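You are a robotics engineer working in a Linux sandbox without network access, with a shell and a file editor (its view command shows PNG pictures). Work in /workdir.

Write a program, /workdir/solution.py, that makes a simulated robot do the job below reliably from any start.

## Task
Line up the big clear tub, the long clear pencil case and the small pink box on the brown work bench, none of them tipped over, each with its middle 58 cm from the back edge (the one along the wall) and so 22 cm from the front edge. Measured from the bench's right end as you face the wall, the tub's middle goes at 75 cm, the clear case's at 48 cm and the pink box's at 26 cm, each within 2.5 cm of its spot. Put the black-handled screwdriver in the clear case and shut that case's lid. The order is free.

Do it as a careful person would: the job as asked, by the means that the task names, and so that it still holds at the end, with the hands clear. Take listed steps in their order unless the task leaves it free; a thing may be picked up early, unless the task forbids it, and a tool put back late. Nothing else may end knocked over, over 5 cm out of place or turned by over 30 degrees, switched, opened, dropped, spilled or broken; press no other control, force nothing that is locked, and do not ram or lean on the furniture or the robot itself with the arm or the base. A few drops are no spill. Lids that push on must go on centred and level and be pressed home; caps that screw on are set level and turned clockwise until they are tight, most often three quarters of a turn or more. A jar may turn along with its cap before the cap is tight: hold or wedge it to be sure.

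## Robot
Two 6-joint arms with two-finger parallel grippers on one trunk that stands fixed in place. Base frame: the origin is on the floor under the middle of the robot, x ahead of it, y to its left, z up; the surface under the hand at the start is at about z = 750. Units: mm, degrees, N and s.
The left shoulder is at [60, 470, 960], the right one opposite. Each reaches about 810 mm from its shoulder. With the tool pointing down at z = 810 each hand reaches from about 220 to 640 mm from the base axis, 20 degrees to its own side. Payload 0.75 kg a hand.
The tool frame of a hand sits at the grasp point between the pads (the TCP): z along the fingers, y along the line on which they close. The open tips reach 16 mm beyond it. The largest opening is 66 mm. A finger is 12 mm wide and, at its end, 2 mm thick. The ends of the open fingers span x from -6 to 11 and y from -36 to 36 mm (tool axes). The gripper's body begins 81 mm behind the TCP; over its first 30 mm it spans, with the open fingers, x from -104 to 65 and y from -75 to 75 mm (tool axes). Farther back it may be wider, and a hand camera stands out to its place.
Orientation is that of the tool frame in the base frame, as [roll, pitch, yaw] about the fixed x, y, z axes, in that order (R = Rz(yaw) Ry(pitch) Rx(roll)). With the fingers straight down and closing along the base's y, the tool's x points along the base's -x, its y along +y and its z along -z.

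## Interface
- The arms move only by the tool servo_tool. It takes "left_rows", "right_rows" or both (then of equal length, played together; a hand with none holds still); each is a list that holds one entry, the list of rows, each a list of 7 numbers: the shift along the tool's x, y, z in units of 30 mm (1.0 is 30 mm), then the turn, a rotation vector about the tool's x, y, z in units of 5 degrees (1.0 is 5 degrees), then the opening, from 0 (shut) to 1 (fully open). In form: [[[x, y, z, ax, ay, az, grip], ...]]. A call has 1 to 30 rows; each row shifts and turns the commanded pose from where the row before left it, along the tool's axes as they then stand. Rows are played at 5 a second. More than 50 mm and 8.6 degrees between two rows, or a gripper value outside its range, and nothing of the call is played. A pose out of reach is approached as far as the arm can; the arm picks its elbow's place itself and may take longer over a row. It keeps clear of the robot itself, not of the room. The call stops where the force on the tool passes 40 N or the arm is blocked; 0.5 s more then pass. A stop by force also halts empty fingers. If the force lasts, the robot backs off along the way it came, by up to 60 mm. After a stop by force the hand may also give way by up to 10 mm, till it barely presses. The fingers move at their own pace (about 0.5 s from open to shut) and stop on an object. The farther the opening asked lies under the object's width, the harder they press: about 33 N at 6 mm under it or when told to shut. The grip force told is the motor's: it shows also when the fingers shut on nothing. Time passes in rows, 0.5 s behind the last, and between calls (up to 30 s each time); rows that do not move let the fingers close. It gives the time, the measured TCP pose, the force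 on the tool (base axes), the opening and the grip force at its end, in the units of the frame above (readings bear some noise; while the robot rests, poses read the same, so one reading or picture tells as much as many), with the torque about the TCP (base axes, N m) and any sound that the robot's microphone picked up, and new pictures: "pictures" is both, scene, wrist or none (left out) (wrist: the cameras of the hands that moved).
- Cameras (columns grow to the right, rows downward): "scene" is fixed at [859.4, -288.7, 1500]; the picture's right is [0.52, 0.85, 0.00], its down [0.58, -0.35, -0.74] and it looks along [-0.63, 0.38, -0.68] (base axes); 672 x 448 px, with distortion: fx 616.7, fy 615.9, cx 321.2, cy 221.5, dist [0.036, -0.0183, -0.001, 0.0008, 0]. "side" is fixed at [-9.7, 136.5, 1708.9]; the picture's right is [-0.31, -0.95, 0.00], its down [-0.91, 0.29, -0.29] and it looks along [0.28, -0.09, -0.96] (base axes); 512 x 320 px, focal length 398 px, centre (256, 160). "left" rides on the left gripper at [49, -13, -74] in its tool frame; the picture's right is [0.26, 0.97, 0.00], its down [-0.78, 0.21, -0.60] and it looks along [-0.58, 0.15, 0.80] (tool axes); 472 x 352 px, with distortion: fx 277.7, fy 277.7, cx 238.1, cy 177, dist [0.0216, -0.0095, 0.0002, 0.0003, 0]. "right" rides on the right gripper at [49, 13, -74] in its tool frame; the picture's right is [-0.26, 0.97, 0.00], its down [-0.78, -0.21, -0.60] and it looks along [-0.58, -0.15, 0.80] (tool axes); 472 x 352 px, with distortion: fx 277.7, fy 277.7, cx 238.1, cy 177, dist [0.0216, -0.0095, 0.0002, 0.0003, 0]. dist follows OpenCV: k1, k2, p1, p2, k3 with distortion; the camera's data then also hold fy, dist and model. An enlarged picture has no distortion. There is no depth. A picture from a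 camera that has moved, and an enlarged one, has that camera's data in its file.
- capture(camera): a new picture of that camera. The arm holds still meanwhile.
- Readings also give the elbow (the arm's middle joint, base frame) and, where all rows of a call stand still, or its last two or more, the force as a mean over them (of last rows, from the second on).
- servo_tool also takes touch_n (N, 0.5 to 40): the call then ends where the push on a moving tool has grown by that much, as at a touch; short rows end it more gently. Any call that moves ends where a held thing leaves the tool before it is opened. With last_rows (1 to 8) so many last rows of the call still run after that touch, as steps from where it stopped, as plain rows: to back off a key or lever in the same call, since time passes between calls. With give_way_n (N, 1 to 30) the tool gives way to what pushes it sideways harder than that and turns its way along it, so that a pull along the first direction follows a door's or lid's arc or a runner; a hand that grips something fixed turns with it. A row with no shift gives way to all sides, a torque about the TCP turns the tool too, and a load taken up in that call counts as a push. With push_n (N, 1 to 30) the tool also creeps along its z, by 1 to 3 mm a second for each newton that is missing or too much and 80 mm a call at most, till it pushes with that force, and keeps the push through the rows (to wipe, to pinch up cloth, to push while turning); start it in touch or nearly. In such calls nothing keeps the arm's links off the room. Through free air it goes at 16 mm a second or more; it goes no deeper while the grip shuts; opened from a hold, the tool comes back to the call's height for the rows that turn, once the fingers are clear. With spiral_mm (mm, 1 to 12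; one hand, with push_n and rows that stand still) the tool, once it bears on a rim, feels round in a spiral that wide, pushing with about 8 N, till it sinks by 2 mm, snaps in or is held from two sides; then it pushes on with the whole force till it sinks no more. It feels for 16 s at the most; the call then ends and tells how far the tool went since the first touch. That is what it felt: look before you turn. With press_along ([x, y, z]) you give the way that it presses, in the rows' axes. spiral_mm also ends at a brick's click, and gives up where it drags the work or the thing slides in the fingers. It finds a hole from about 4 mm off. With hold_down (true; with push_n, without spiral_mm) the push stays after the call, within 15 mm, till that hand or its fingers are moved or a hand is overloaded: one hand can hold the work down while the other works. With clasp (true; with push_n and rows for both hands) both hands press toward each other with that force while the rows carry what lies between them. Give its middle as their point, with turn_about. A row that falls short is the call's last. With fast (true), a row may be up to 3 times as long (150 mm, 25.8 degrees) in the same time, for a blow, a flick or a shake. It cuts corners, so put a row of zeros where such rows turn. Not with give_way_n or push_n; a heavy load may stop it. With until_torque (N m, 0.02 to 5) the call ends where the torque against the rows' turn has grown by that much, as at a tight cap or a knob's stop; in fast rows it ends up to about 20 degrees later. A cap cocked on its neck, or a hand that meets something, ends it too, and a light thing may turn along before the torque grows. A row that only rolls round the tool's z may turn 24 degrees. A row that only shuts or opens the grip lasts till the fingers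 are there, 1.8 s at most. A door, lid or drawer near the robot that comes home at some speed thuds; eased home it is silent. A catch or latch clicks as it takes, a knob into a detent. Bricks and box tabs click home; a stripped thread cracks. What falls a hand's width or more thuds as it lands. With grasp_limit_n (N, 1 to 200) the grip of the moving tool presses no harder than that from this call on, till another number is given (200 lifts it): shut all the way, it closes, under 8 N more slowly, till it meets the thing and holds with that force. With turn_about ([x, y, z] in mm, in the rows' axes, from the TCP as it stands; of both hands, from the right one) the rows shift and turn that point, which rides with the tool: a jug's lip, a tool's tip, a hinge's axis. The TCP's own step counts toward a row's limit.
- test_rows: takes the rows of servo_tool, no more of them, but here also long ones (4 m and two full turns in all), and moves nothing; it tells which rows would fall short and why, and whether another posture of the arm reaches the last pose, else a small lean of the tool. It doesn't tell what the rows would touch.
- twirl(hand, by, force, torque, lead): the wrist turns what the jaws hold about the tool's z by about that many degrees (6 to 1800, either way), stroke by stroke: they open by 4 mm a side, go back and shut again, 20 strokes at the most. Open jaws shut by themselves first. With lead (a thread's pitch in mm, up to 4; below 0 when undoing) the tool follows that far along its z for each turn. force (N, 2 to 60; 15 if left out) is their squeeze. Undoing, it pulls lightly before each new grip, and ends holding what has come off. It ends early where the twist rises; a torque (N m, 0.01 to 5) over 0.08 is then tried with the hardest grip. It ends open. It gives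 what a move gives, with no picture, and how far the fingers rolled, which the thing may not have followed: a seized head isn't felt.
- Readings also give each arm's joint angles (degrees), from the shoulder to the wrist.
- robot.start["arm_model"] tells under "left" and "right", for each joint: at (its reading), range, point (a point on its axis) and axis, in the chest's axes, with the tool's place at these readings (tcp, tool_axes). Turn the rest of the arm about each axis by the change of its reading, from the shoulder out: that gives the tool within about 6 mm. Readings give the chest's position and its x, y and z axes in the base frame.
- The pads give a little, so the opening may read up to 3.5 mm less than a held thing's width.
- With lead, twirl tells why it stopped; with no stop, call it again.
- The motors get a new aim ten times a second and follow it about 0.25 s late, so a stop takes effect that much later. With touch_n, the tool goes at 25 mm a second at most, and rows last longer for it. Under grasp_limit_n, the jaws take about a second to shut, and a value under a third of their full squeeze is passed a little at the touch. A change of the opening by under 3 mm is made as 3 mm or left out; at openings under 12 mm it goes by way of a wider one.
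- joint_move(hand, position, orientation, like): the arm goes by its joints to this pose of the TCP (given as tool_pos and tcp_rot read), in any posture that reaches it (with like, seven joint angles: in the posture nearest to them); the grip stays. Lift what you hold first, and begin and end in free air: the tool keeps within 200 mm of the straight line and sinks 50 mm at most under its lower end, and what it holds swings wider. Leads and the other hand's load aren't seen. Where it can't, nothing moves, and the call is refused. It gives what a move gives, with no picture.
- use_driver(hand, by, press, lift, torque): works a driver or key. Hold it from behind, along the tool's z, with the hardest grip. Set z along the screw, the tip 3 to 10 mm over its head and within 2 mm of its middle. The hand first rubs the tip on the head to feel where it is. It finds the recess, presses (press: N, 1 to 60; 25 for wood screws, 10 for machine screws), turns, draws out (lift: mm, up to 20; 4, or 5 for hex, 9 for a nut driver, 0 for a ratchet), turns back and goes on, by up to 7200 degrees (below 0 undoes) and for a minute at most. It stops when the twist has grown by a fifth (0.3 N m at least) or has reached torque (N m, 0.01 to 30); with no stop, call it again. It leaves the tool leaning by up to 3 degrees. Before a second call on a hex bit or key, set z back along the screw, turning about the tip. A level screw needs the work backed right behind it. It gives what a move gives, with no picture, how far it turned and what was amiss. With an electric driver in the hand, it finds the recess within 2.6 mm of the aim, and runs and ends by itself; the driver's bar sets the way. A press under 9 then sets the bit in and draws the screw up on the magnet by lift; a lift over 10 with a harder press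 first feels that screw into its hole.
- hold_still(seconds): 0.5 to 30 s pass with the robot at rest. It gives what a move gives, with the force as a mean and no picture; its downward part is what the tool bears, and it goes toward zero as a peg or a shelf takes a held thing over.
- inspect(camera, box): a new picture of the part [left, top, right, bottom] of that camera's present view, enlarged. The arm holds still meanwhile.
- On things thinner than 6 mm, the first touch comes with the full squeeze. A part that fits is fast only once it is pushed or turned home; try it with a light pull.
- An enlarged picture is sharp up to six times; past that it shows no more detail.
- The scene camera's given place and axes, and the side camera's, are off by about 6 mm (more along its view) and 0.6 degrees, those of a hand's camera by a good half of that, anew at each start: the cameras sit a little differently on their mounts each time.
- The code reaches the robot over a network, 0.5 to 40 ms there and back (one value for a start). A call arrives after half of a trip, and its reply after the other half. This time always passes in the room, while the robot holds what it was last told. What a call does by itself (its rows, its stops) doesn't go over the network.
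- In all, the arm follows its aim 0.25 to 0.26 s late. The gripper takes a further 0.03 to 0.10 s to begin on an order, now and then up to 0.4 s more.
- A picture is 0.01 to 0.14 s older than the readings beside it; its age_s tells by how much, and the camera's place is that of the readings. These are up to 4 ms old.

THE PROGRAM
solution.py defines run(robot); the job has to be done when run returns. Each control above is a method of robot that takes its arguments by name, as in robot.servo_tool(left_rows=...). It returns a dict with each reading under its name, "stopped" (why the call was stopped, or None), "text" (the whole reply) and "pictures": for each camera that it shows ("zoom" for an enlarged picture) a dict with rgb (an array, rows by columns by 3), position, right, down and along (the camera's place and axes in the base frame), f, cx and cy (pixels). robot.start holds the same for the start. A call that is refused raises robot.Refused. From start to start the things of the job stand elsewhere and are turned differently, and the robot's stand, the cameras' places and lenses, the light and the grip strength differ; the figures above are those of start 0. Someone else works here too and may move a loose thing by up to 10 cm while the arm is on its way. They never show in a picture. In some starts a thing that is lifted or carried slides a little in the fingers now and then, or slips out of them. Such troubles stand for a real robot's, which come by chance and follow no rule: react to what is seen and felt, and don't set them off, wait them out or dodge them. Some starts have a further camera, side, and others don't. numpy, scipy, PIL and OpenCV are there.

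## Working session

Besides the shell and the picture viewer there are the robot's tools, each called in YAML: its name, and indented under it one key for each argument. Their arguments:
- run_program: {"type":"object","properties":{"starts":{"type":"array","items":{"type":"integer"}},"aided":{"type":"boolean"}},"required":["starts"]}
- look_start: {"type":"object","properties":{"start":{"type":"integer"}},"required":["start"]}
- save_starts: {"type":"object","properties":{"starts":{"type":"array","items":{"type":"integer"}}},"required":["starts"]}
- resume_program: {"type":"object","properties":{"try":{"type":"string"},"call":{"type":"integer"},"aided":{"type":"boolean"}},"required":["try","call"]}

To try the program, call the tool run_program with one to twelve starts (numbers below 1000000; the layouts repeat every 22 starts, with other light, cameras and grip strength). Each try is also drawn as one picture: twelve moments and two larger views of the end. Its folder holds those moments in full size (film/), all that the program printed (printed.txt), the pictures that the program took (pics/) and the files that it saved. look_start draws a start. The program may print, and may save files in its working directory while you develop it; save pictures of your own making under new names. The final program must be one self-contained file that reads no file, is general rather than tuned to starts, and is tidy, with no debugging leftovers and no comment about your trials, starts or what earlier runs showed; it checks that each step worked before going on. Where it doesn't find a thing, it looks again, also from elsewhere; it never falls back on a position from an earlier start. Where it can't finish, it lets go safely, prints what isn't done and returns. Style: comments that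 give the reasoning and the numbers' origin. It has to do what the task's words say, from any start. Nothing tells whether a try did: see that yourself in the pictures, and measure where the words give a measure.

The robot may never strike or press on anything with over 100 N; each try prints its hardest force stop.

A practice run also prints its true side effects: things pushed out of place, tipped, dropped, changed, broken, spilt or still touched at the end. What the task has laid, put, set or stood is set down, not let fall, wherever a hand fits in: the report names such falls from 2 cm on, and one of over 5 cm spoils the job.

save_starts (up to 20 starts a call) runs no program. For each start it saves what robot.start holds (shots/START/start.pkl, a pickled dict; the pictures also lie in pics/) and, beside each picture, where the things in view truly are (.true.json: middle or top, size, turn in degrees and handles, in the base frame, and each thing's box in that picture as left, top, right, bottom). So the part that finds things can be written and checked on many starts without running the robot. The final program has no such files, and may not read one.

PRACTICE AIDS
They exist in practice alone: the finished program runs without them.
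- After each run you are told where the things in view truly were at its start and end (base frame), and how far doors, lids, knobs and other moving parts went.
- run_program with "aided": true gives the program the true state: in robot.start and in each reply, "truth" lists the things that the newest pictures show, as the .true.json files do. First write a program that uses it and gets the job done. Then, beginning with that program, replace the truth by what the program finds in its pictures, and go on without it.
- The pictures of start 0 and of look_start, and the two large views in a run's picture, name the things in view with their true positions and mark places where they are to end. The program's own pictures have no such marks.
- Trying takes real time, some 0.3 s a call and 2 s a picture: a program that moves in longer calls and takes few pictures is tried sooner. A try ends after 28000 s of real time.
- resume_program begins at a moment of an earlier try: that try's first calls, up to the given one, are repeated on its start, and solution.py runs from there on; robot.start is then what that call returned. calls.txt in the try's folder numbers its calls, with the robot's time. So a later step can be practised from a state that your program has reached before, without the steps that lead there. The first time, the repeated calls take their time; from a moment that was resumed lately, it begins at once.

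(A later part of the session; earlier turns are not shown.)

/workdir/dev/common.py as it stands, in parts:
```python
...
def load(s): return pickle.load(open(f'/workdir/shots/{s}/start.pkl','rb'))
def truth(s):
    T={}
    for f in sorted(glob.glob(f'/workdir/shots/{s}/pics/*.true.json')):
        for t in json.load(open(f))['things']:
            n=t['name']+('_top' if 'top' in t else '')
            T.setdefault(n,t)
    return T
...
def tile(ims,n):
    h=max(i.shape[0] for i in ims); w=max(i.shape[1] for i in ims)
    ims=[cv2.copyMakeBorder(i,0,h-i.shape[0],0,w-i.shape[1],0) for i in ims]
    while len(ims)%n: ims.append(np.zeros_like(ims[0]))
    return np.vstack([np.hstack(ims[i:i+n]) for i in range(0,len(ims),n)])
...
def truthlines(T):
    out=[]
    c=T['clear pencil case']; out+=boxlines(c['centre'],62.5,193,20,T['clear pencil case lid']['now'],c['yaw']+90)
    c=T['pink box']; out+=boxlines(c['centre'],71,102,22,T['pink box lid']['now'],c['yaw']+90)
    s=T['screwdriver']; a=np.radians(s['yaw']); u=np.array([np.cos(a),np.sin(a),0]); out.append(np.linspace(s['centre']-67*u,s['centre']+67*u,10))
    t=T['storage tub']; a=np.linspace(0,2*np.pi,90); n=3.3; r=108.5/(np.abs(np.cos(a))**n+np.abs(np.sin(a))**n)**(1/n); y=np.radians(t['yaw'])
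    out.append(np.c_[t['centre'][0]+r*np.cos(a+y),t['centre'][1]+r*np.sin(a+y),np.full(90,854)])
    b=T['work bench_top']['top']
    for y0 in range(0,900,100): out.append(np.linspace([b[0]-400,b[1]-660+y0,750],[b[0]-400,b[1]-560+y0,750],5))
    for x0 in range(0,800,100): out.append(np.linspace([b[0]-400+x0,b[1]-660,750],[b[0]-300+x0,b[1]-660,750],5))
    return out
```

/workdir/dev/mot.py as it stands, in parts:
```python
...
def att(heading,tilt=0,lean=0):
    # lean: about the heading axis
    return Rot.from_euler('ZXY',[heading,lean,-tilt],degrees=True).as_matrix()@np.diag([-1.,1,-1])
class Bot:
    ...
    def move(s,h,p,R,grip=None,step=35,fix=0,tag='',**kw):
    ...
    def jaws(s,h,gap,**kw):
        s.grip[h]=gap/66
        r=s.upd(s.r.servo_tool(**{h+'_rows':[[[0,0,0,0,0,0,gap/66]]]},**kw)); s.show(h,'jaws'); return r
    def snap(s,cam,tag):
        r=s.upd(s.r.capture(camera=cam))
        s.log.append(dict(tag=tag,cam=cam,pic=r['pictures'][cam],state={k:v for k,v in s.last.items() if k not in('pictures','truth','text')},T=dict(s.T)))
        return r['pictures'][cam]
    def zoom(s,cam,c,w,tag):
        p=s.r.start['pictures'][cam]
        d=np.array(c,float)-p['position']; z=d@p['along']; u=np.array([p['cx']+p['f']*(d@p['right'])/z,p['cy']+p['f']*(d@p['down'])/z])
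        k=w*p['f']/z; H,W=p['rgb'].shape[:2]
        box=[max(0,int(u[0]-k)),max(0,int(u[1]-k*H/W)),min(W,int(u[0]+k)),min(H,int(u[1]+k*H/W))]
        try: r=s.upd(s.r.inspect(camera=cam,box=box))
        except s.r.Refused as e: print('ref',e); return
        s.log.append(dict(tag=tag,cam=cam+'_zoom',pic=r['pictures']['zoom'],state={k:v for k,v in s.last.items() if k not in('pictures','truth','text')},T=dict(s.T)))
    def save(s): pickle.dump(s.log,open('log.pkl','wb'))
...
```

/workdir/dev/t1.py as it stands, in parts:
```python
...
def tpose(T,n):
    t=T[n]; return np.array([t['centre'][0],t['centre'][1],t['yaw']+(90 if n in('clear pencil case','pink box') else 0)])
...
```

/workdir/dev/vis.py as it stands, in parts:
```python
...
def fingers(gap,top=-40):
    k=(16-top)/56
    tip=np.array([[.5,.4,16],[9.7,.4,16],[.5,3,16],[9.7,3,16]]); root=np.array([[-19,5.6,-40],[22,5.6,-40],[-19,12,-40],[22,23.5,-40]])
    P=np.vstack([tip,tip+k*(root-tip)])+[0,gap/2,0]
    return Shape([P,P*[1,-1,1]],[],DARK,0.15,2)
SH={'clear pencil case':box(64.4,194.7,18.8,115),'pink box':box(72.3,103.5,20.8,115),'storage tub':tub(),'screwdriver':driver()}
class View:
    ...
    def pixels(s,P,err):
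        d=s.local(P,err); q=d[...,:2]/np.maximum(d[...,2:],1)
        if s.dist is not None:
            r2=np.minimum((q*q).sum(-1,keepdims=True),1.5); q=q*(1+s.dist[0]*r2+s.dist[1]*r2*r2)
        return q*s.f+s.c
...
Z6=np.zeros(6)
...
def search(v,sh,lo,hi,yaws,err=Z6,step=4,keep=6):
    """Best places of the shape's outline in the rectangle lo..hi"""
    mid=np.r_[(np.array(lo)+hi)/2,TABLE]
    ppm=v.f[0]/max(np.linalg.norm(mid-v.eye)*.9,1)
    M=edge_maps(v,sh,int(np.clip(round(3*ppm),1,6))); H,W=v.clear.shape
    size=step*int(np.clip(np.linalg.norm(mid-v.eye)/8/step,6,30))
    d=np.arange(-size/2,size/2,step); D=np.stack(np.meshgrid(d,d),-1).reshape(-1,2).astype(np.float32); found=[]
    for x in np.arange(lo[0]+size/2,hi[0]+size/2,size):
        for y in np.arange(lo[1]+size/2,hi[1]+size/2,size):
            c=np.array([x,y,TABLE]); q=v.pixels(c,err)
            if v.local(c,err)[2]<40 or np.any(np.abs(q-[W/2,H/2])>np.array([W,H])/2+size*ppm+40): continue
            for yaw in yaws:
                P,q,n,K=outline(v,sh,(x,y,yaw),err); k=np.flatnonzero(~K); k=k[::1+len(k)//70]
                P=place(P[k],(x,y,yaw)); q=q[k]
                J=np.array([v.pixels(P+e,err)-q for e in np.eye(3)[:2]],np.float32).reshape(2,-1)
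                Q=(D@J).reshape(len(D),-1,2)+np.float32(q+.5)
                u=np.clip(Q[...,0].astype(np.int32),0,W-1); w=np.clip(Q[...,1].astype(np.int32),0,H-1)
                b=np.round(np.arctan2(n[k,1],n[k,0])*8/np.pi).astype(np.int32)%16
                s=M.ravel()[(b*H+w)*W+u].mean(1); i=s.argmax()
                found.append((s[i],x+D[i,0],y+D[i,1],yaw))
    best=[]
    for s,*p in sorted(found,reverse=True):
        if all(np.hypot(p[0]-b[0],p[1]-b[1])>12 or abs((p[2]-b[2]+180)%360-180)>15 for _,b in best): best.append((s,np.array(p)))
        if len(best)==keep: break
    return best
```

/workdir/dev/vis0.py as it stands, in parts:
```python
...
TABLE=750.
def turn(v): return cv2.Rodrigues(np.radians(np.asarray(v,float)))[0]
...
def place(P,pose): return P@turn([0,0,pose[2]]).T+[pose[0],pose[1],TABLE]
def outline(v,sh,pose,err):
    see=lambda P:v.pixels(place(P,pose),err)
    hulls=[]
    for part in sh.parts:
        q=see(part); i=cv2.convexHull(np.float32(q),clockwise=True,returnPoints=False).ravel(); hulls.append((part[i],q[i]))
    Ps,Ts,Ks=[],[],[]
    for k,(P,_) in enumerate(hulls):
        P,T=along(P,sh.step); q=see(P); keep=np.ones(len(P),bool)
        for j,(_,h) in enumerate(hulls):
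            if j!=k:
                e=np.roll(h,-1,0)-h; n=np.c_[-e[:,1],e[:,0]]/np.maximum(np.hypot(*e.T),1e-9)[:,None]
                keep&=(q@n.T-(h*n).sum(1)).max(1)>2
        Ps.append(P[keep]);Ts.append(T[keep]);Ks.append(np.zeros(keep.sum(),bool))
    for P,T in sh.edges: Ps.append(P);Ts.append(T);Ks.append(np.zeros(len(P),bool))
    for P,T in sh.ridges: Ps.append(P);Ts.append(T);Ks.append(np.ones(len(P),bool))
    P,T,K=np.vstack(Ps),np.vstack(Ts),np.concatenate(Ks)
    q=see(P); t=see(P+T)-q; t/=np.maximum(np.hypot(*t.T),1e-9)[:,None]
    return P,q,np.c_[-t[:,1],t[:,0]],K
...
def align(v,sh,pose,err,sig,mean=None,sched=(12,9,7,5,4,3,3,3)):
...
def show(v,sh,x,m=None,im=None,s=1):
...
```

View /workdir/dev/a.jpg

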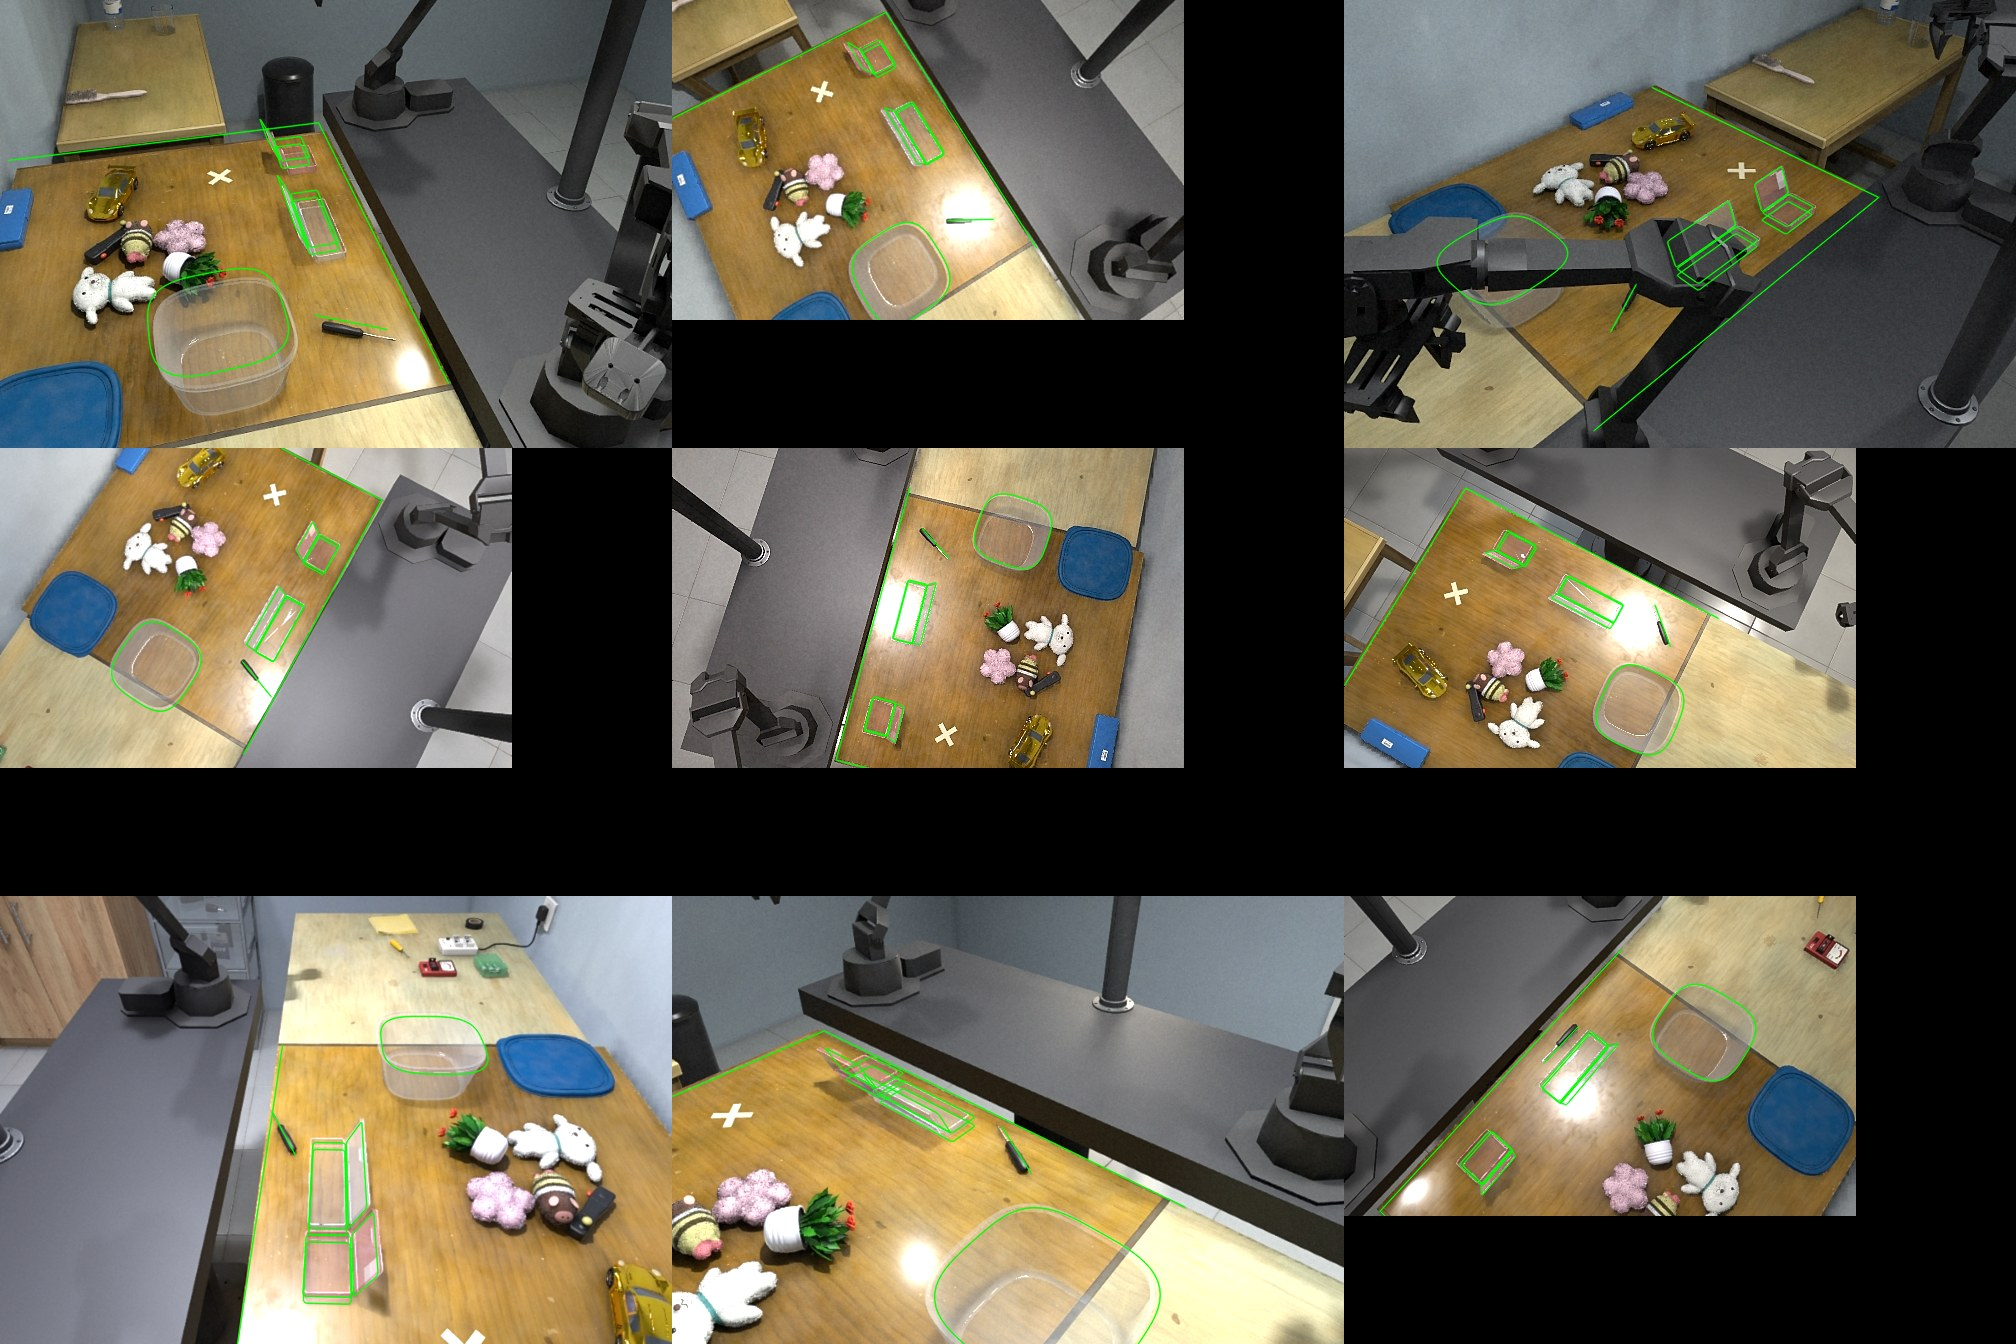

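```bash
cd /workdir; cat >> dev/vis.py <<'E'
def mount(h):
    s=-1 if h=='left' else 1
    return np.array([49,13*s,-74.]),Rotation.from_matrix([[-.26*s,.966,0],[-.776,-.208*s,-.596],[-.577,-.153*s,.802]]).as_matrix()
def toolview(pic,h):
    e,A=mount(h); return View(dict(pic,position=e+[0,0,TABLE],right=A[0],down=A[1],along=A[2]))
def calibrate(pics,h,gap=66):
    best=None; sh=fingers(gap); A=mount(h)[1]
    for pic in pics:
        v=toolview(pic,h); v.clear[290:]=0
        for d in (np.zeros(3),4*A[0],-4*A[0],4*A[1],-4*A[1],6*A[2],-6*A[2]):
            x,m=align(v,sh,np.zeros(3),np.r_[0,0,0,d],[1e-3]*3+[.25]*3+[3]*3,np.zeros(9),sched=(14,9,6,4,3,3))
            if m and (best is None or m['score']>best[0]): best=(m['score'],x[3:])
    return best
def wrist(pic,h,cal,gap=66):
    tv=toolview(pic,h); v=View(pic); e,A=mount(h)
    R=v.axes.T@A; v.pivot=v.eye-R@e; v.R=R
    v.eye=v.eye+R@cal[3:]; v.axes=A@turn(cal[:3]).T@R.T
    m=np.zeros_like(v.clear)
    for P in fingers(gap,-65).parts:
        cv2.fillConvexPoly(m,cv2.convexHull(np.int32(tv.pixels(P+[0,0,TABLE],cal))),1)
    v.clear[cv2.dilate(m,np.ones((13,13),np.uint8))>0]=0
    return v
E
sed -i 's/k=k\[::1+len(k)\/\/70\]/k=k[::1+len(k)\/\/70]\n                if not len(k): continue/' dev/vis.py
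python - <<'E'
import re
s=open('/workdir/dev/vis0.py').read()
s=s.replace("keep&=(q@n.T-(h*n).sum(1)).max(1)>2","keep&=(q@n.T-(h*n).sum(1)).max(1)>(2 if j<k else 0.01)")
open('/workdir/dev/vis0.py','w').write(s)
E
cat > dev/t6.py <<'E'
import sys,time; sys.path.insert(0,'/workdir/dev')
from common import *; from vis import *; from t1 import tpose
def wrap(a,m=360): return (a+m/2)%m-m/2
N={'bench1':'pink box','pink1':'pink box','pink2':'pink box','tub1':'storage tub','tub2':'storage tub','case1':'clear pencil case','case2':'clear pencil case','sd1':'screwdriver'}
OUT={}; CAL={}; ims=[]
for d in sorted(glob.glob('runs/008_start*')):
    L=pickle.load(open(d+'/log.pkl','rb'))
    cal={h:calibrate([e['pic'] for e in L if e['cam']==h and e['tag'] in('pink1','pink2','case1','case2')],h) for h in('left','right')}; CAL[d]={h:c[1] for h,c in cal.items()}
    for e in L:
        if e['tag'] not in N: continue
        n=N[e['tag']]; sh=SH[n]; h=e['cam']; v=wrist(e['pic'],h,cal[h][1]); p=tpose(e['T'],n)
        C=search(v,sh,p[:2]-50,p[:2]+50,p[2]+np.array([-6,0,6]),step=3,keep=3); best=None
        for s,c in C:
            x,m=align(v,sh,p,np.r_[0,0,0,p[:2]-c[:2],0],[.3,.3,.3,3,3,3,6,6,6],np.r_[p,Z6],sched=(14,10,7,5,4,3,3,3))
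            if m and (best is None or m['score']>best[1]['score']): best=(x,m)
        if best is None: print(d,e['tag'],'none'); continue
        x,m=best; OUT.setdefault(e['tag'],[]).append(np.r_[x[3:],m['score'],len(m['P'])/m['total']])
        if e['tag'] in('case2','tub2'): ims.append(show(v,sh,x)//np.uint8(2-v.clear)[...,None])
pickle.dump(CAL,open('dev/mounts.pkl','wb'))
np.set_printoptions(suppress=True,linewidth=200,precision=1)
for k,o in OUT.items():
    o=np.array(o); o[:,6:]*=100; print(k,'mean',o.mean(0),'sd',o.std(0))
for k in('pink1','pink2','case1','case2'): print(k);print(np.array(OUT[k])*[1,1,1,1,1,1,100,100])
cv2.imwrite('dev/a.jpg',tile(ims[:16],4),[1,85])
E
time python dev/t6.py
```

```text
bench1 mean [ 0.2  0.1 -0.2  1.3 -0.3 -4.4 57.4 78.1] sd [3.  2.1 1.7 1.1 2.  3.1 5.1 7.5]
pink1 mean [-0.   0.6  0.   2.2  0.4 -0.1 75.1 61.3] sd [2.3 2.  3.  2.1 2.8 1.1 4.  5.3]
pink2 mean [ 0.2 -0.   0.1  0.5 -0.1  0.2 77.1 55.1] sd [1.9 1.9 3.1 1.9 3.2 2.2 6.3 4.9]
tub1 mean [-0.5  0.8  1.  -0.2  0.2  1.2 69.  80.1] sd [1.7 0.9 2.7 2.3 1.6 4.1 4.8 5.7]
tub2 mean [-0.5  0.3  1.3  0.4 -1.4 -0.9 63.1 37.4] sd [1.3 1.2 2.4 1.5 2.6 1.8 4.4 1.4]
sd1 mean [ 0.   0.6  0.7 -0.2  0.2  7.2 53.  99.8] sd [1.8 1.1 2.2 0.9 1.6 2.1 5.9 0.7]
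case1 mean [-0.1  1.6  1.4  1.5  2.6  1.4 60.2 66.6] sd [1.1 2.  2.7 1.5 2.2 4.9 5.3 4.2]
case2 mean [-0.4  0.9  1.   1.3  1.7  1.7 67.  36.4] sd [ 0.9  1.5  2.6  1.9  3.2  4.3 13.9  2.2]
pink1
[[-1.8 -2.3  1.2  5.7  3.4 -1.  77.1 62.6]
 [-3.5 -1.5  7.2  3.4 -2.3 -1.5 74.8 57.4]
 [ 0.1  4.8 -2.3  0.5 -4.3  1.1 80.2 65.6]
 [ 1.7  0.3  0.1  0.4  2.   0.4 64.7 64.6]
 [ 2.7  2.8 -3.1 -2.   2.   2.  74.6 63.6]
 [-2.4 -0.7  2.1  4.7  0.3 -0.1 73.5 55.9]
 [-0.5  1.5 -3.9  2.5 -2.6 -0.4 73.2 58.5]
 [-1.6 -2.2  1.1  2.3  3.1 -1.3 76.1 53.8]
 [ 1.9  0.8 -0.3  2.   2.5  1.6 76.  63.1]
 [ 2.3  1.7 -1.7  0.4  2.2  0.4 72.7 72.3]
 [-3.   2.2  2.8  4.1 -4.  -1.5 81.  53.8]
 [ 3.5  0.3 -3.   2.5  3.2 -0.6 77.6 64.6]]
pink2
[[-1.5 -2.8  1.4  4.1  3.4 -0.8 79.4 56.4]
 [-0.4 -1.8  7.2 -1.9 -5.8 -5.3 60.6 53.3]
 [ 0.   4.3 -2.4 -0.3 -5.1  0.9 84.  57.4]
 [ 1.7 -0.4  0.1 -0.8  1.7  1.6 71.2 58.5]
 [ 2.3  1.9 -3.6 -2.9  1.4  1.8 77.4 56.4]
 [-2.2 -1.2  2.5  3.1  0.8  0.1 76.3 51.3]
 [-0.4  0.5 -3.8  0.8 -2.5 -0.  76.4 54.4]
 [-1.3 -2.6  1.5  1.4  3.6 -0.8 76.6 49.2]
 [ 1.7 -0.2  0.2 -0.4  2.5  3.9 80.8 56.9]
 [ 2.3  1.1 -1.9 -0.9  1.   2.2 75.  65.6]
 [-3.   1.2  2.9  1.9 -3.7 -0.8 83.  44.9]
 [ 3.1 -0.2 -3.2  1.7  2.  -0.2 84.5 56.4]]
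case1
[[ 0.1  2.8  1.5  3.4  6.6  1.1 57.5 67.4]
 [ 1.3 -1.5 -0.7  0.3  1.9 -3.1 59.4 63.4]
 [-0.5 -0.1  4.   2.2  0.1  4.4 57.3 68.1]
 [-2.   4.6  4.4  0.1  0.6 10.8 62.6 72.4]
 [ 0.8 -1.1  6.2  0.6  2.5 -8.3 65.4 58.3]
 [-0.6  1.6  0.6  1.5  0.1  0.4 66.9 67.8]
 [-1.   2.2 -4.   3.1 -0.2  0.3 67.1 72.8]
 [ 0.4  3.1  1.6  2.4  5.9  1.8 62.  64.5]
 [-1.6  4.4  3.9  1.7  4.5  5.  62.  67.4]
 [ 1.7 -0.7  0.4 -2.2  3.3  7.2 48.5 69.5]
 [ 0.4  0.9  0.3  2.5  3.8 -3.5 53.3 60.1]
 [-0.9  3.1 -1.   2.   2.4  0.7 60.4 67.3]]
case2
[[-0.3  2.3  1.6  2.6  5.5  1.4 66.3 36.5]
 [ 1.1 -1.5 -2.5  5.6  6.4 -1.8 71.8 35.4]
 [-0.7 -0.8  3.5 -0.4 -2.   5.9 66.7 40.4]
 [-1.4 -0.5 -0.5 -0.9 -2.6  5.3 23.2 37.9]
 [ 0.2 -0.5  6.1  2.9  4.3 -8.3 80.  30.7]
 [-0.9  1.1  0.7  0.1 -0.3  0.8 73.2 38.6]
 [-0.7  2.2 -3.6  2.8 -0.3  0.7 74.7 37.2]
 [-0.   2.9  1.7  1.6  5.7  2.2 71.6 36.5]
 [-2.1  2.9  4.3 -1.7 -0.5  4.7 71.3 36.1]
 [ 0.9  0.4  1.   1.2 -1.9  9.1 74.6 35.7]
 [-0.  -0.2  0.3  0.6  4.  -1.8 65.  35. ]
 [-1.1  2.4 -0.6  1.3  2.2  2.2 65.8 36.5]]
real	0m14.106s
user	0m14.053s
sys	0m0.196s
```

View /workdir/dev/a.jpg

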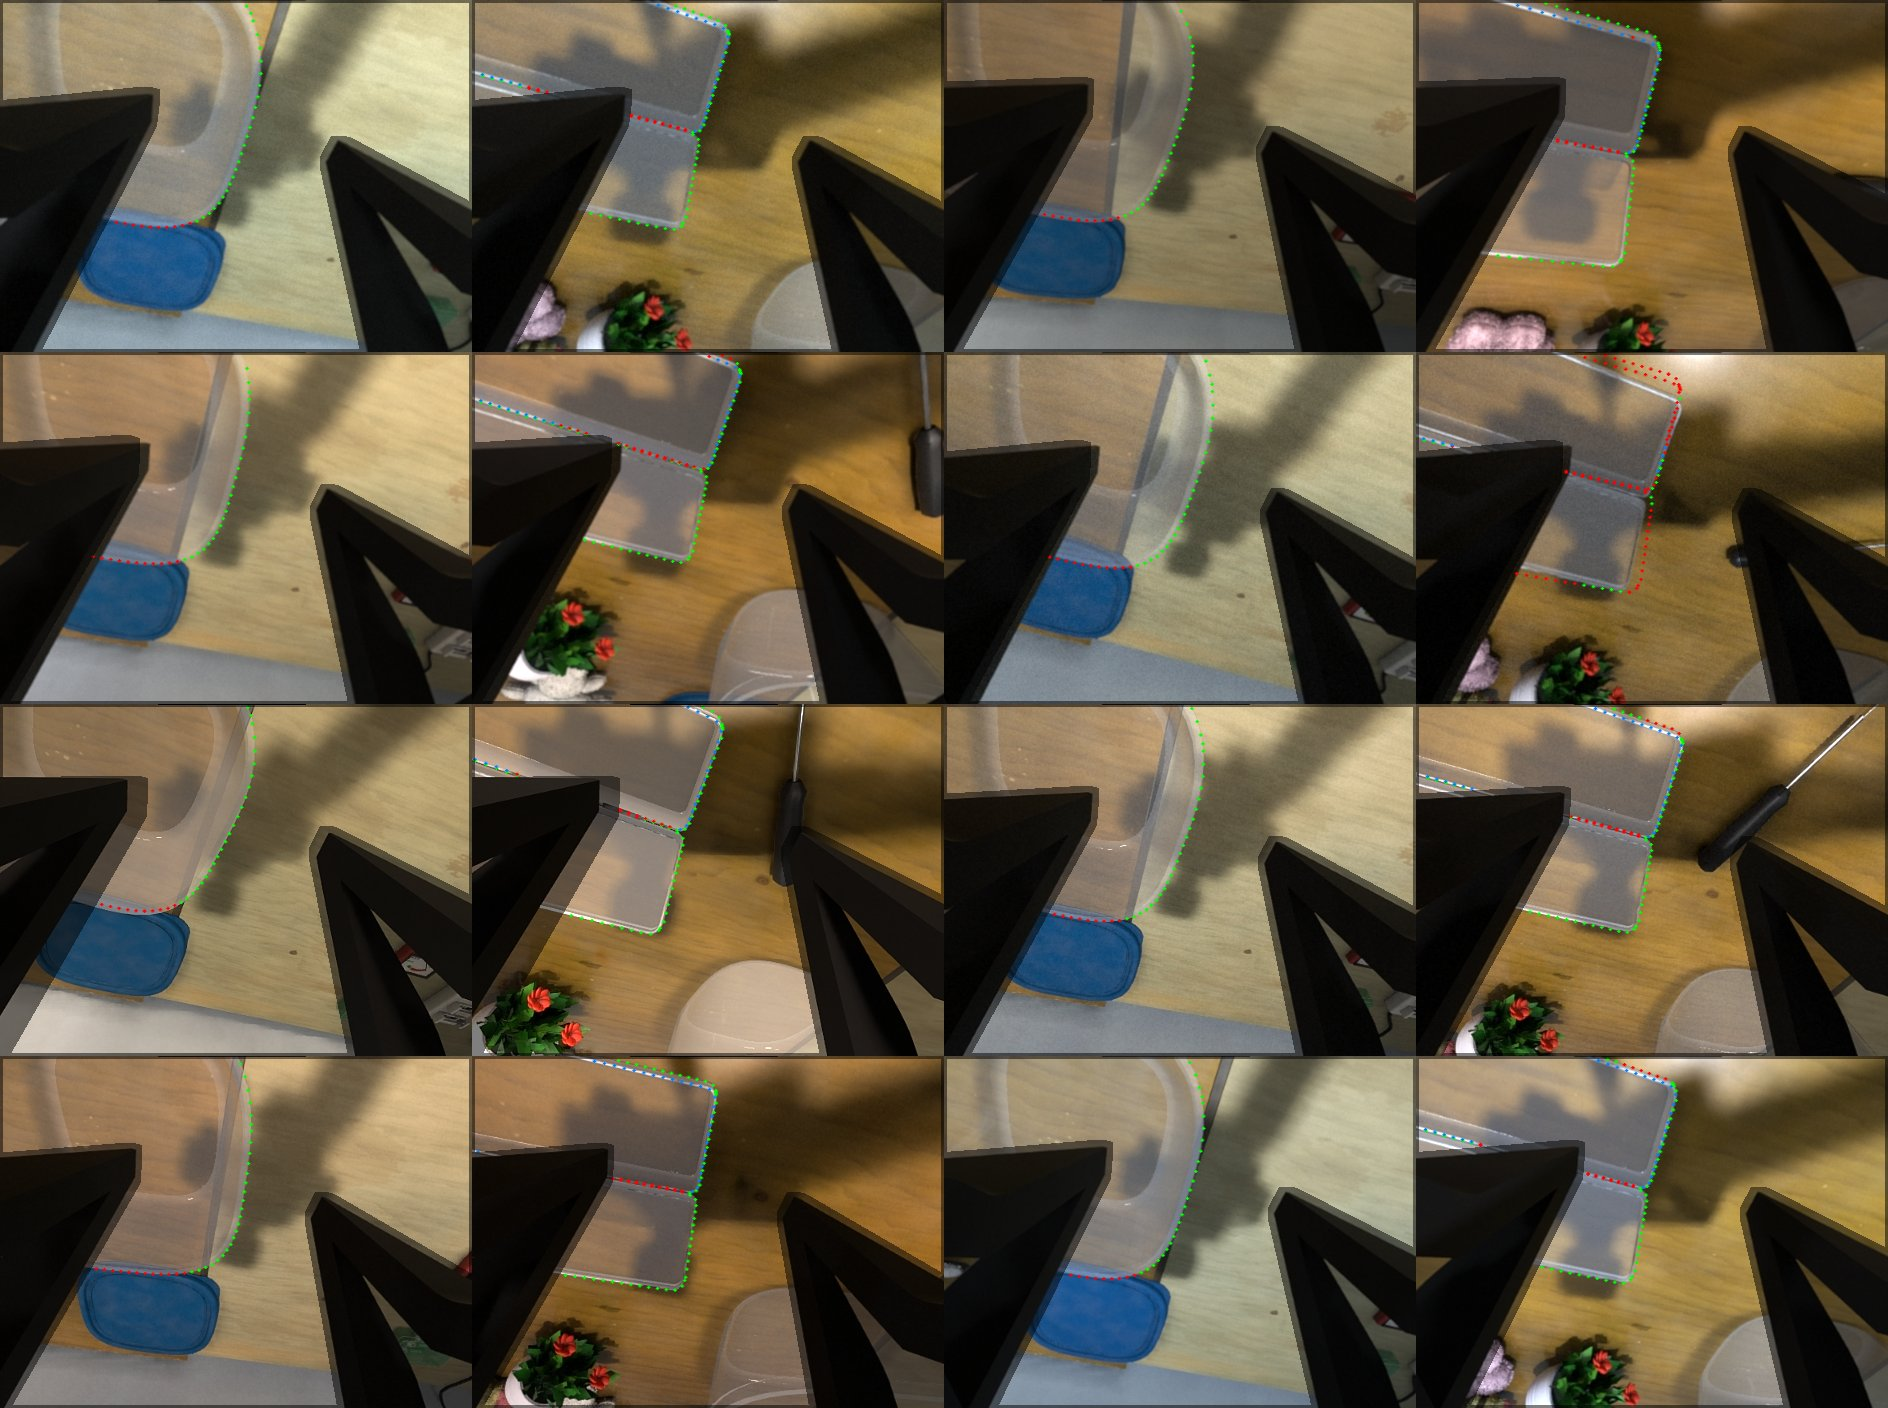

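```bash
cd /workdir; cat > dev/v4.py <<'E'
import sys; sys.path.insert(0,'/workdir/dev')
from common import *; from vis import *; from t1 import tpose
ims=[]
for s in range(22):
    T=truth(s); b=T['work bench_top']['top']; f,e=b[0]-400,b[1]-660
    im=np.full((330,540,3),255,np.uint8); P=lambda X:np.int32(np.c_[(480-X[:,1])/2,(750-X[:,0])/2])
    cv2.polylines(im,[P(np.array([[750,e],[f,e],[f,480]]))],False,(0,80,160),1)
    for n,sh in SH.items():
        p=tpose(T,n)
        for part in sh.parts: cv2.polylines(im,[cv2.convexHull(P(place(part,p)))],True,(0,0,0),1)
        for r,_ in sh.ridges: cv2.polylines(im,[P(place(r,p))],False,(0,0,0),1)
    for n,y in(('storage tub',750),('clear pencil case',480),('pink box',260)):
        for part in SH[n].parts: cv2.polylines(im,[cv2.convexHull(P(place(part,(f+220,e+y,0))))],True,(0,180,0),1)
    for y in(470,-470): cv2.circle(im,tuple(P(np.array([[60,y]]))[0]),290,(255,100,0),1)
    for n in('artificial plant','plush flower'):
        if n in T: cv2.circle(im,tuple(P(np.array([T[n]['centre']]))[0]),28,(0,0,255),1)
    cv2.putText(im,f'{s}: {f+220:.0f},{e+480:.0f}',(5,20),0,.6,(0,0,0)); ims.append(cv2.resize(im,None,fx=.72,fy=.72,interpolation=cv2.INTER_AREA))
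cv2.imwrite('dev/a.jpg',tile(ims,5),[1,85])
E
python dev/v4.py
```

```text
(no output)
```

View /workdir/dev/a.jpg

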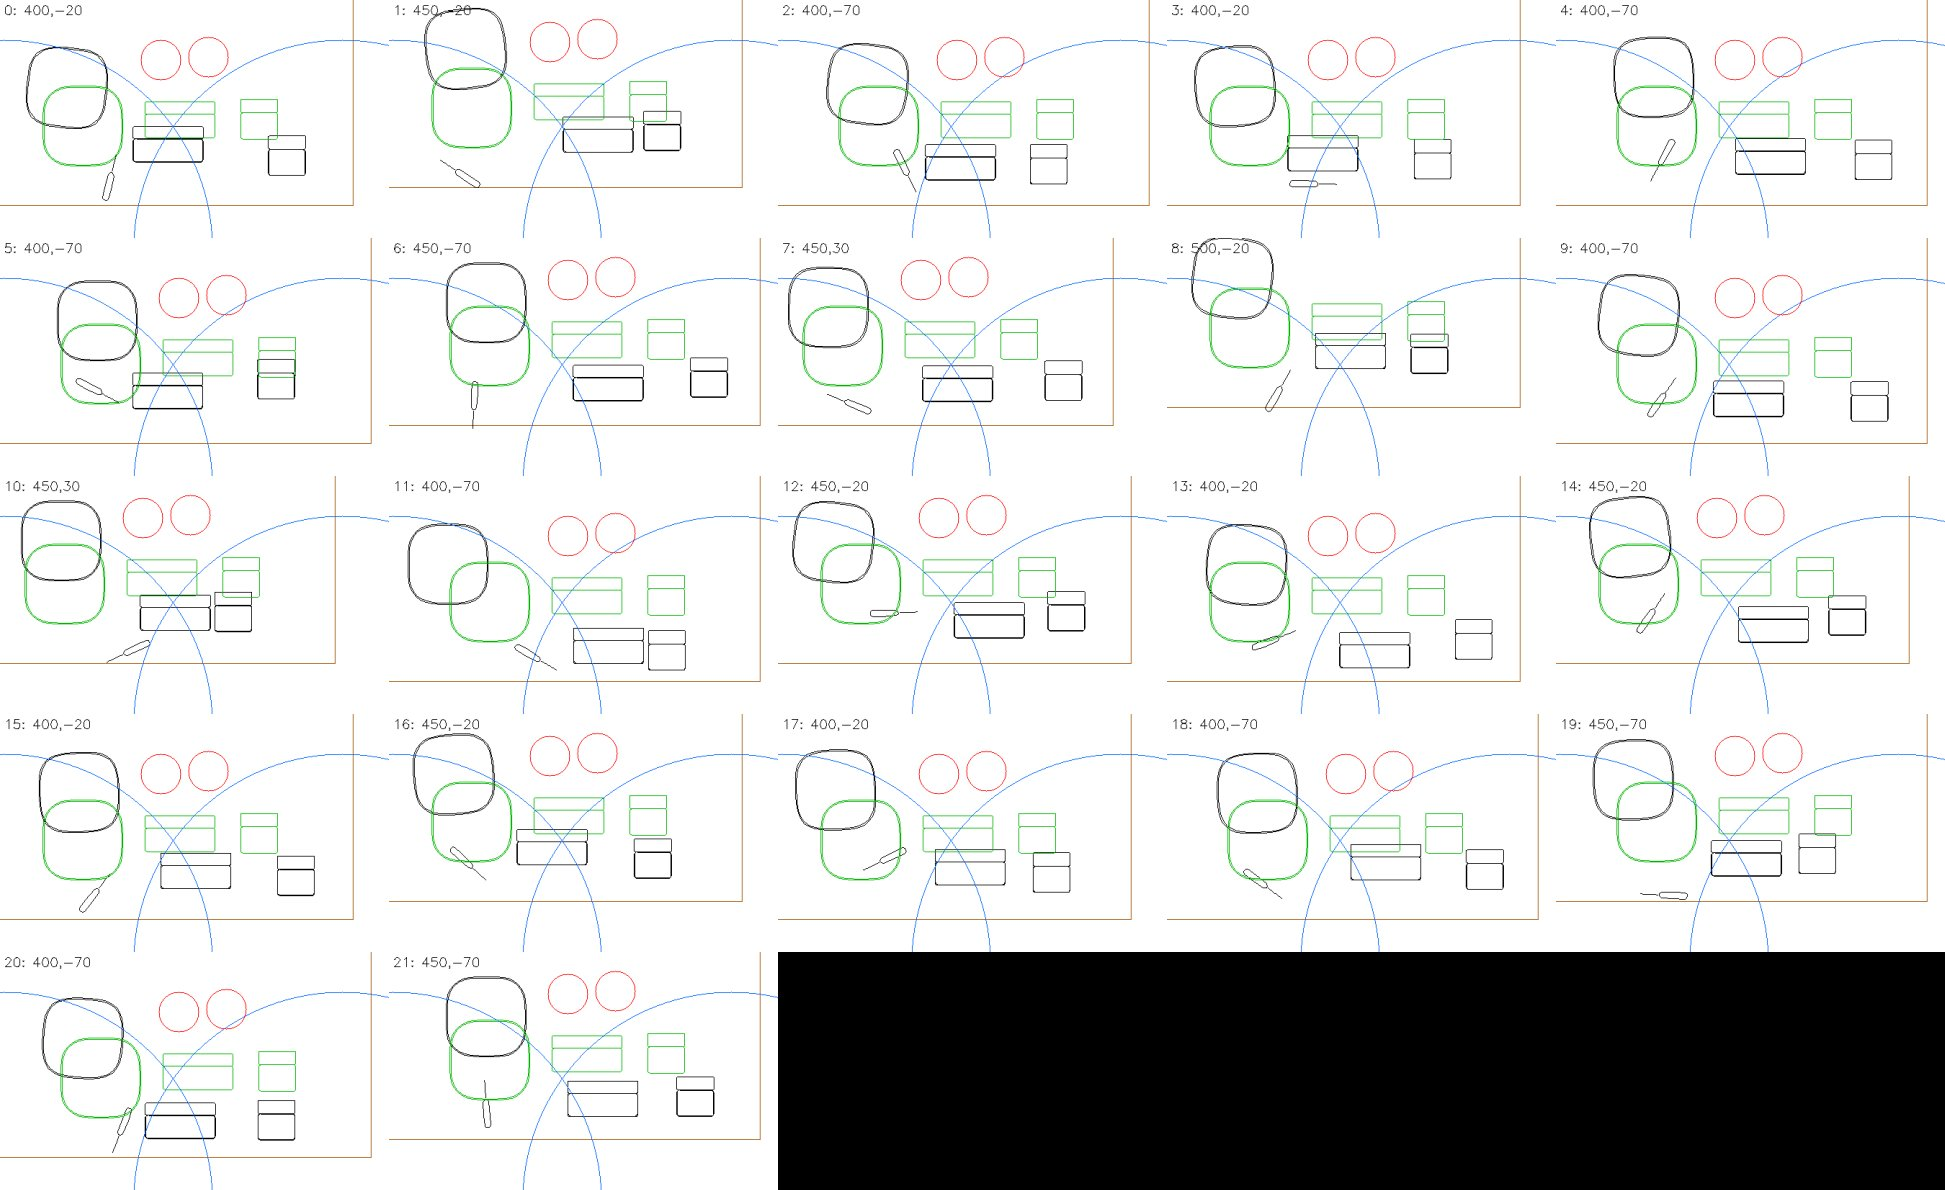

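```bash
cd /workdir; cat > dev/exp.py <<'E'
import sys; sys.path.insert(0,'/workdir/dev')
from mot import *; from vis import *; from t1 import tpose
class Ex(Bot):
    def __init__(s,robot):
        super().__init__(robot); s.err={'left':np.zeros(6),'right':np.zeros(6)}; s.cal={}
    def calib(s,h,pics):
        p=dict(pics[0],rgb=np.uint8(np.mean([p['rgb'] for p in pics],0))); sc,s.cal[h]=calibrate([p],h); print('cal',h,round(sc,2),s.cal[h].round(1))
    def see(s,h,n,tag=''):
        pic=s.snap(h,tag); sh=SH[n]; v=wrist(pic,h,s.cal[h],s.last[h+'_finger_gap']); p=tpose(s.T,n); best=None
        for _,c in search(v,sh,p[:2]-40,p[:2]+40,p[2]+np.array([-6,0,6]),err=s.err[h],step=3,keep=3):
            x,m=align(v,sh,p,s.err[h]+np.r_[0,0,0,p[:2]-c[:2],0],[.3,.3,.3,3,3,3,5,5,2.5],np.r_[p,Z6],sched=(14,10,7,5,4,3,3,3))
            if m and (best is None or m['score']>best[1]['score']): best=(x,m)
        print('see',n,best[0][3:].round(1),round(best[1]['score'],2)); s.err[h]=best[0][3:]; return p
    def go(s,h,p,R,**kw):
        e=s.err[h]; return s.move(h,np.array(p)-e[3:],turn(e[:3]).T@R,**kw)
    def tell(s,*names):
        s.snap('side','t')
        for n in names:
            t=s.T[n]; print('   ',n,t['centre'],t.get('yaw'),t.get('tilt'),t.get('now'))
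    def pic(s,n,tag): s.zoom('scene',s.c(n)+[0,0,30],190,tag)
E
cat > solution.py <<'E'
import sys; sys.path.insert(0,'/workdir/dev')
from exp import *
def run(robot):
    sys.stdout=open('out.txt','w')
    b=Ex(robot); C='clear pencil case'; L=C+' lid'
    B=b.T['work bench_top']['top']; goal=np.array([B[0]-180,B[1]-180,750])
    b.move('right',[330,-380,1020],att(0),step=45); pr=[b.snap('right','a')]
    b.move('right',[400,-400,1020],att(20),step=45); pr+=[b.snap('right','a')]; b.calib('right',pr)
    h='left'; pl=[robot.start['pictures']['left']]
    b.move(h,[330,200,1000],att(0),step=45); pl+=[b.snap(h,'a')]; b.calib(h,pl)
    R=att(0,12); p=tpose(b.T,C)
    b.go(h,place(np.array([-25,70,150.]),p),R); p=b.see(h,C,'far')
    b.go(h,place(np.array([-12,96,65.]),p),R,fix=1); p=b.see(h,C,'near')
    R=att(p[2],12); g=np.array([0,96,20.])
    b.go(h,place(g+[-6,0,28],p),R,grip=40,fix=1,tag='pre')
    b.go(h,place(g,p),R,step=12,fix=2,tag='down'); b.tell(C)
    b.jaws(h,0); b.tell(C); b.pic(C,'held'); b.snap(h,'held')
    b.go(h,place(g+[0,0,14],p),R,step=8,fix=1,tag='lift'); b.tell(C)
    R=att(0,12); b.go(h,goal+g+[0,0,14],R,step=20,fix=1,tag='carry'); b.tell(C,L)
    b.go(h,goal+g,R,step=8,fix=1,tag='set'); b.tell(C)
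    b.jaws(h,30); b.go(h,goal+g+[-12,0,60],R,tag='out'); b.tell(C,L); print(goal)
    b.go(h,[330,330,1000],att(0),grip=66,step=45)
    h='right'; p=tpose(b.T,C); R=att(25,25)
    b.go(h,place(np.array([-40,-50,160.]),p),R); p=b.see(h,C,'far')
    def tip(x,z,**kw): return b.go(h,place(np.array([33+x,-20,19.+z]),p)-R@[5,0,16],R,**kw)
    tip(70,100,grip=0); tip(70,42,fix=1,tag='behind'); b.tell(C,L); b.pic(C,'behind')
    for x,z in((45,42),(25,42),(5,42),(-15,42),(-35,38),(-48,24),(-53,12),(-53,6),(-53,0),(-53,-6),(-53,30)):
        r=tip(x,z,step=8,tag=f'lid {x} {z}'); b.tell(C,L)
        if z in(38,6,30): b.pic(C,'lid')
        if 'click' in r['text']: print(r['text'])
    b.go(h,place(np.array([-40,-50,130.]),p),R,grip=66); b.snap(h,'shut')
    b.save()
E
```

```text
(no output)
```

run_program:
  starts: [2]
  aided: true

```text
start 2: the program ran to its end; ended at 44 s after 67 calls; force stops 0; side effects: none; picture: runs/009_start2/film.png
truly, at the start (base frame, mm): clear pencil case middle [282.0, -27.0, 760.0], turned -90.0 degrees; work bench top [580.0, 110.0, 750.0], turned -90.0 degrees; screwdriver middle [273.0, 124.0, 758.0], turned -154.0 degrees; clear pencil case top [283.0, -27.0, 752.0], turned -90.0 degrees; clear pencil case lid middle [335.0, -27.0, 799.0], turned to 115.0 degrees (shut 0.0, open 115.0); storage tub middle [516.0, 231.0, 802.0], turned -6.0 degrees; pink box middle [275.0, -272.0, 761.0], turned -90.0 degrees; pink box lid middle [334.0, -272.0, 805.0], turned to 115.0 degrees (shut 0.0, open 115.0); plush flower middle [592.0, -149.0, 768.0]; artificial plant middle [583.0, -16.0, 781.0], turned -129.0 degrees; striped plush pig middle [684.0, -151.0, 776.0]; drive stick middle [712.0, -204.0,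 787.0], turned to -0.0 degrees (shut 0.0, open 25.0); remote control middle [740.0, -171.0, 761.0], turned -136.0 degrees; radio car middle [739.0, -347.0, 777.0], turned 72.0 degrees; front wheels middle [756.0, -297.0, 765.0], turned to 0.0 degrees (shut 0.0, open 360.0)
truly, at the end (base frame, mm): clear pencil case middle [289.0, 7.0, 760.0], turned -133.0 degrees; work bench top [580.0, 110.0, 750.0], turned -90.0 degrees; screwdriver middle [273.0, 124.0, 758.0], turned -154.0 degrees; clear pencil case top [289.0, 7.0, 752.0], turned -133.0 degrees; clear pencil case lid middle [327.0, -28.0, 799.0], turned to 114.9 degrees (shut 0.0, open 115.0); storage tub middle [516.0, 231.0, 802.0], turned -6.0 degrees; pink box middle [275.0, -272.0, 761.0], turned -90.0 degrees; pink box lid middle [334.0, -272.0, 805.0], turned to 115.0 degrees (shut 0.0, open 115.0); plush flower middle [592.0, -149.0, 768.0]; artificial plant middle [583.0, -16.0, 781.0], turned -129.0 degrees; striped plush pig middle [684.0, -151.0, 776.0]; drive stick middle [712.0, -204.0, 787.0], turned to -0.0 degrees (shut 0.0, open 25.0); remote control middle [740.0, -171.0, 761.0], turned -136.0 degrees; plush puppy middle [740.0, -19.0, 768.0]; light button middle [754.0, -132.0, 764.0], slid to -0.0 (shut 0.0, open 3.0); front wheels middle [756.0, -297.0, 765.0], turned to 0.0 degrees (shut 0.0, open 360.0)
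truly, parts that move: clear pencil case lid turns from 0 (shut) to 115 (open) degrees: 115 at the start, 114.2 to 115 on the way, 114.9 at the end; pink box lid turns from 0 (shut) to 115 (open) degrees: 115 at the start, 115 to 115 on the way, 115 at the end; drive stick turns from 0 (shut) to 25 (open) degrees: -0 at the start, -0 to -0 on the way, -0 at the end; front wheels turns from 0 (shut) to 360 (open) degrees: 0 at the start, 0 to 0 on the way, 0 at the end; rear wheels turns from 0 (shut) to 360 (open) degrees: 0 at the start, 0 to 0 on the way, 0 at the end; light button slides from 0 (shut) to 3 (open) mm: -0 at the start, -0 to -0 on the way, -0 at the end
```

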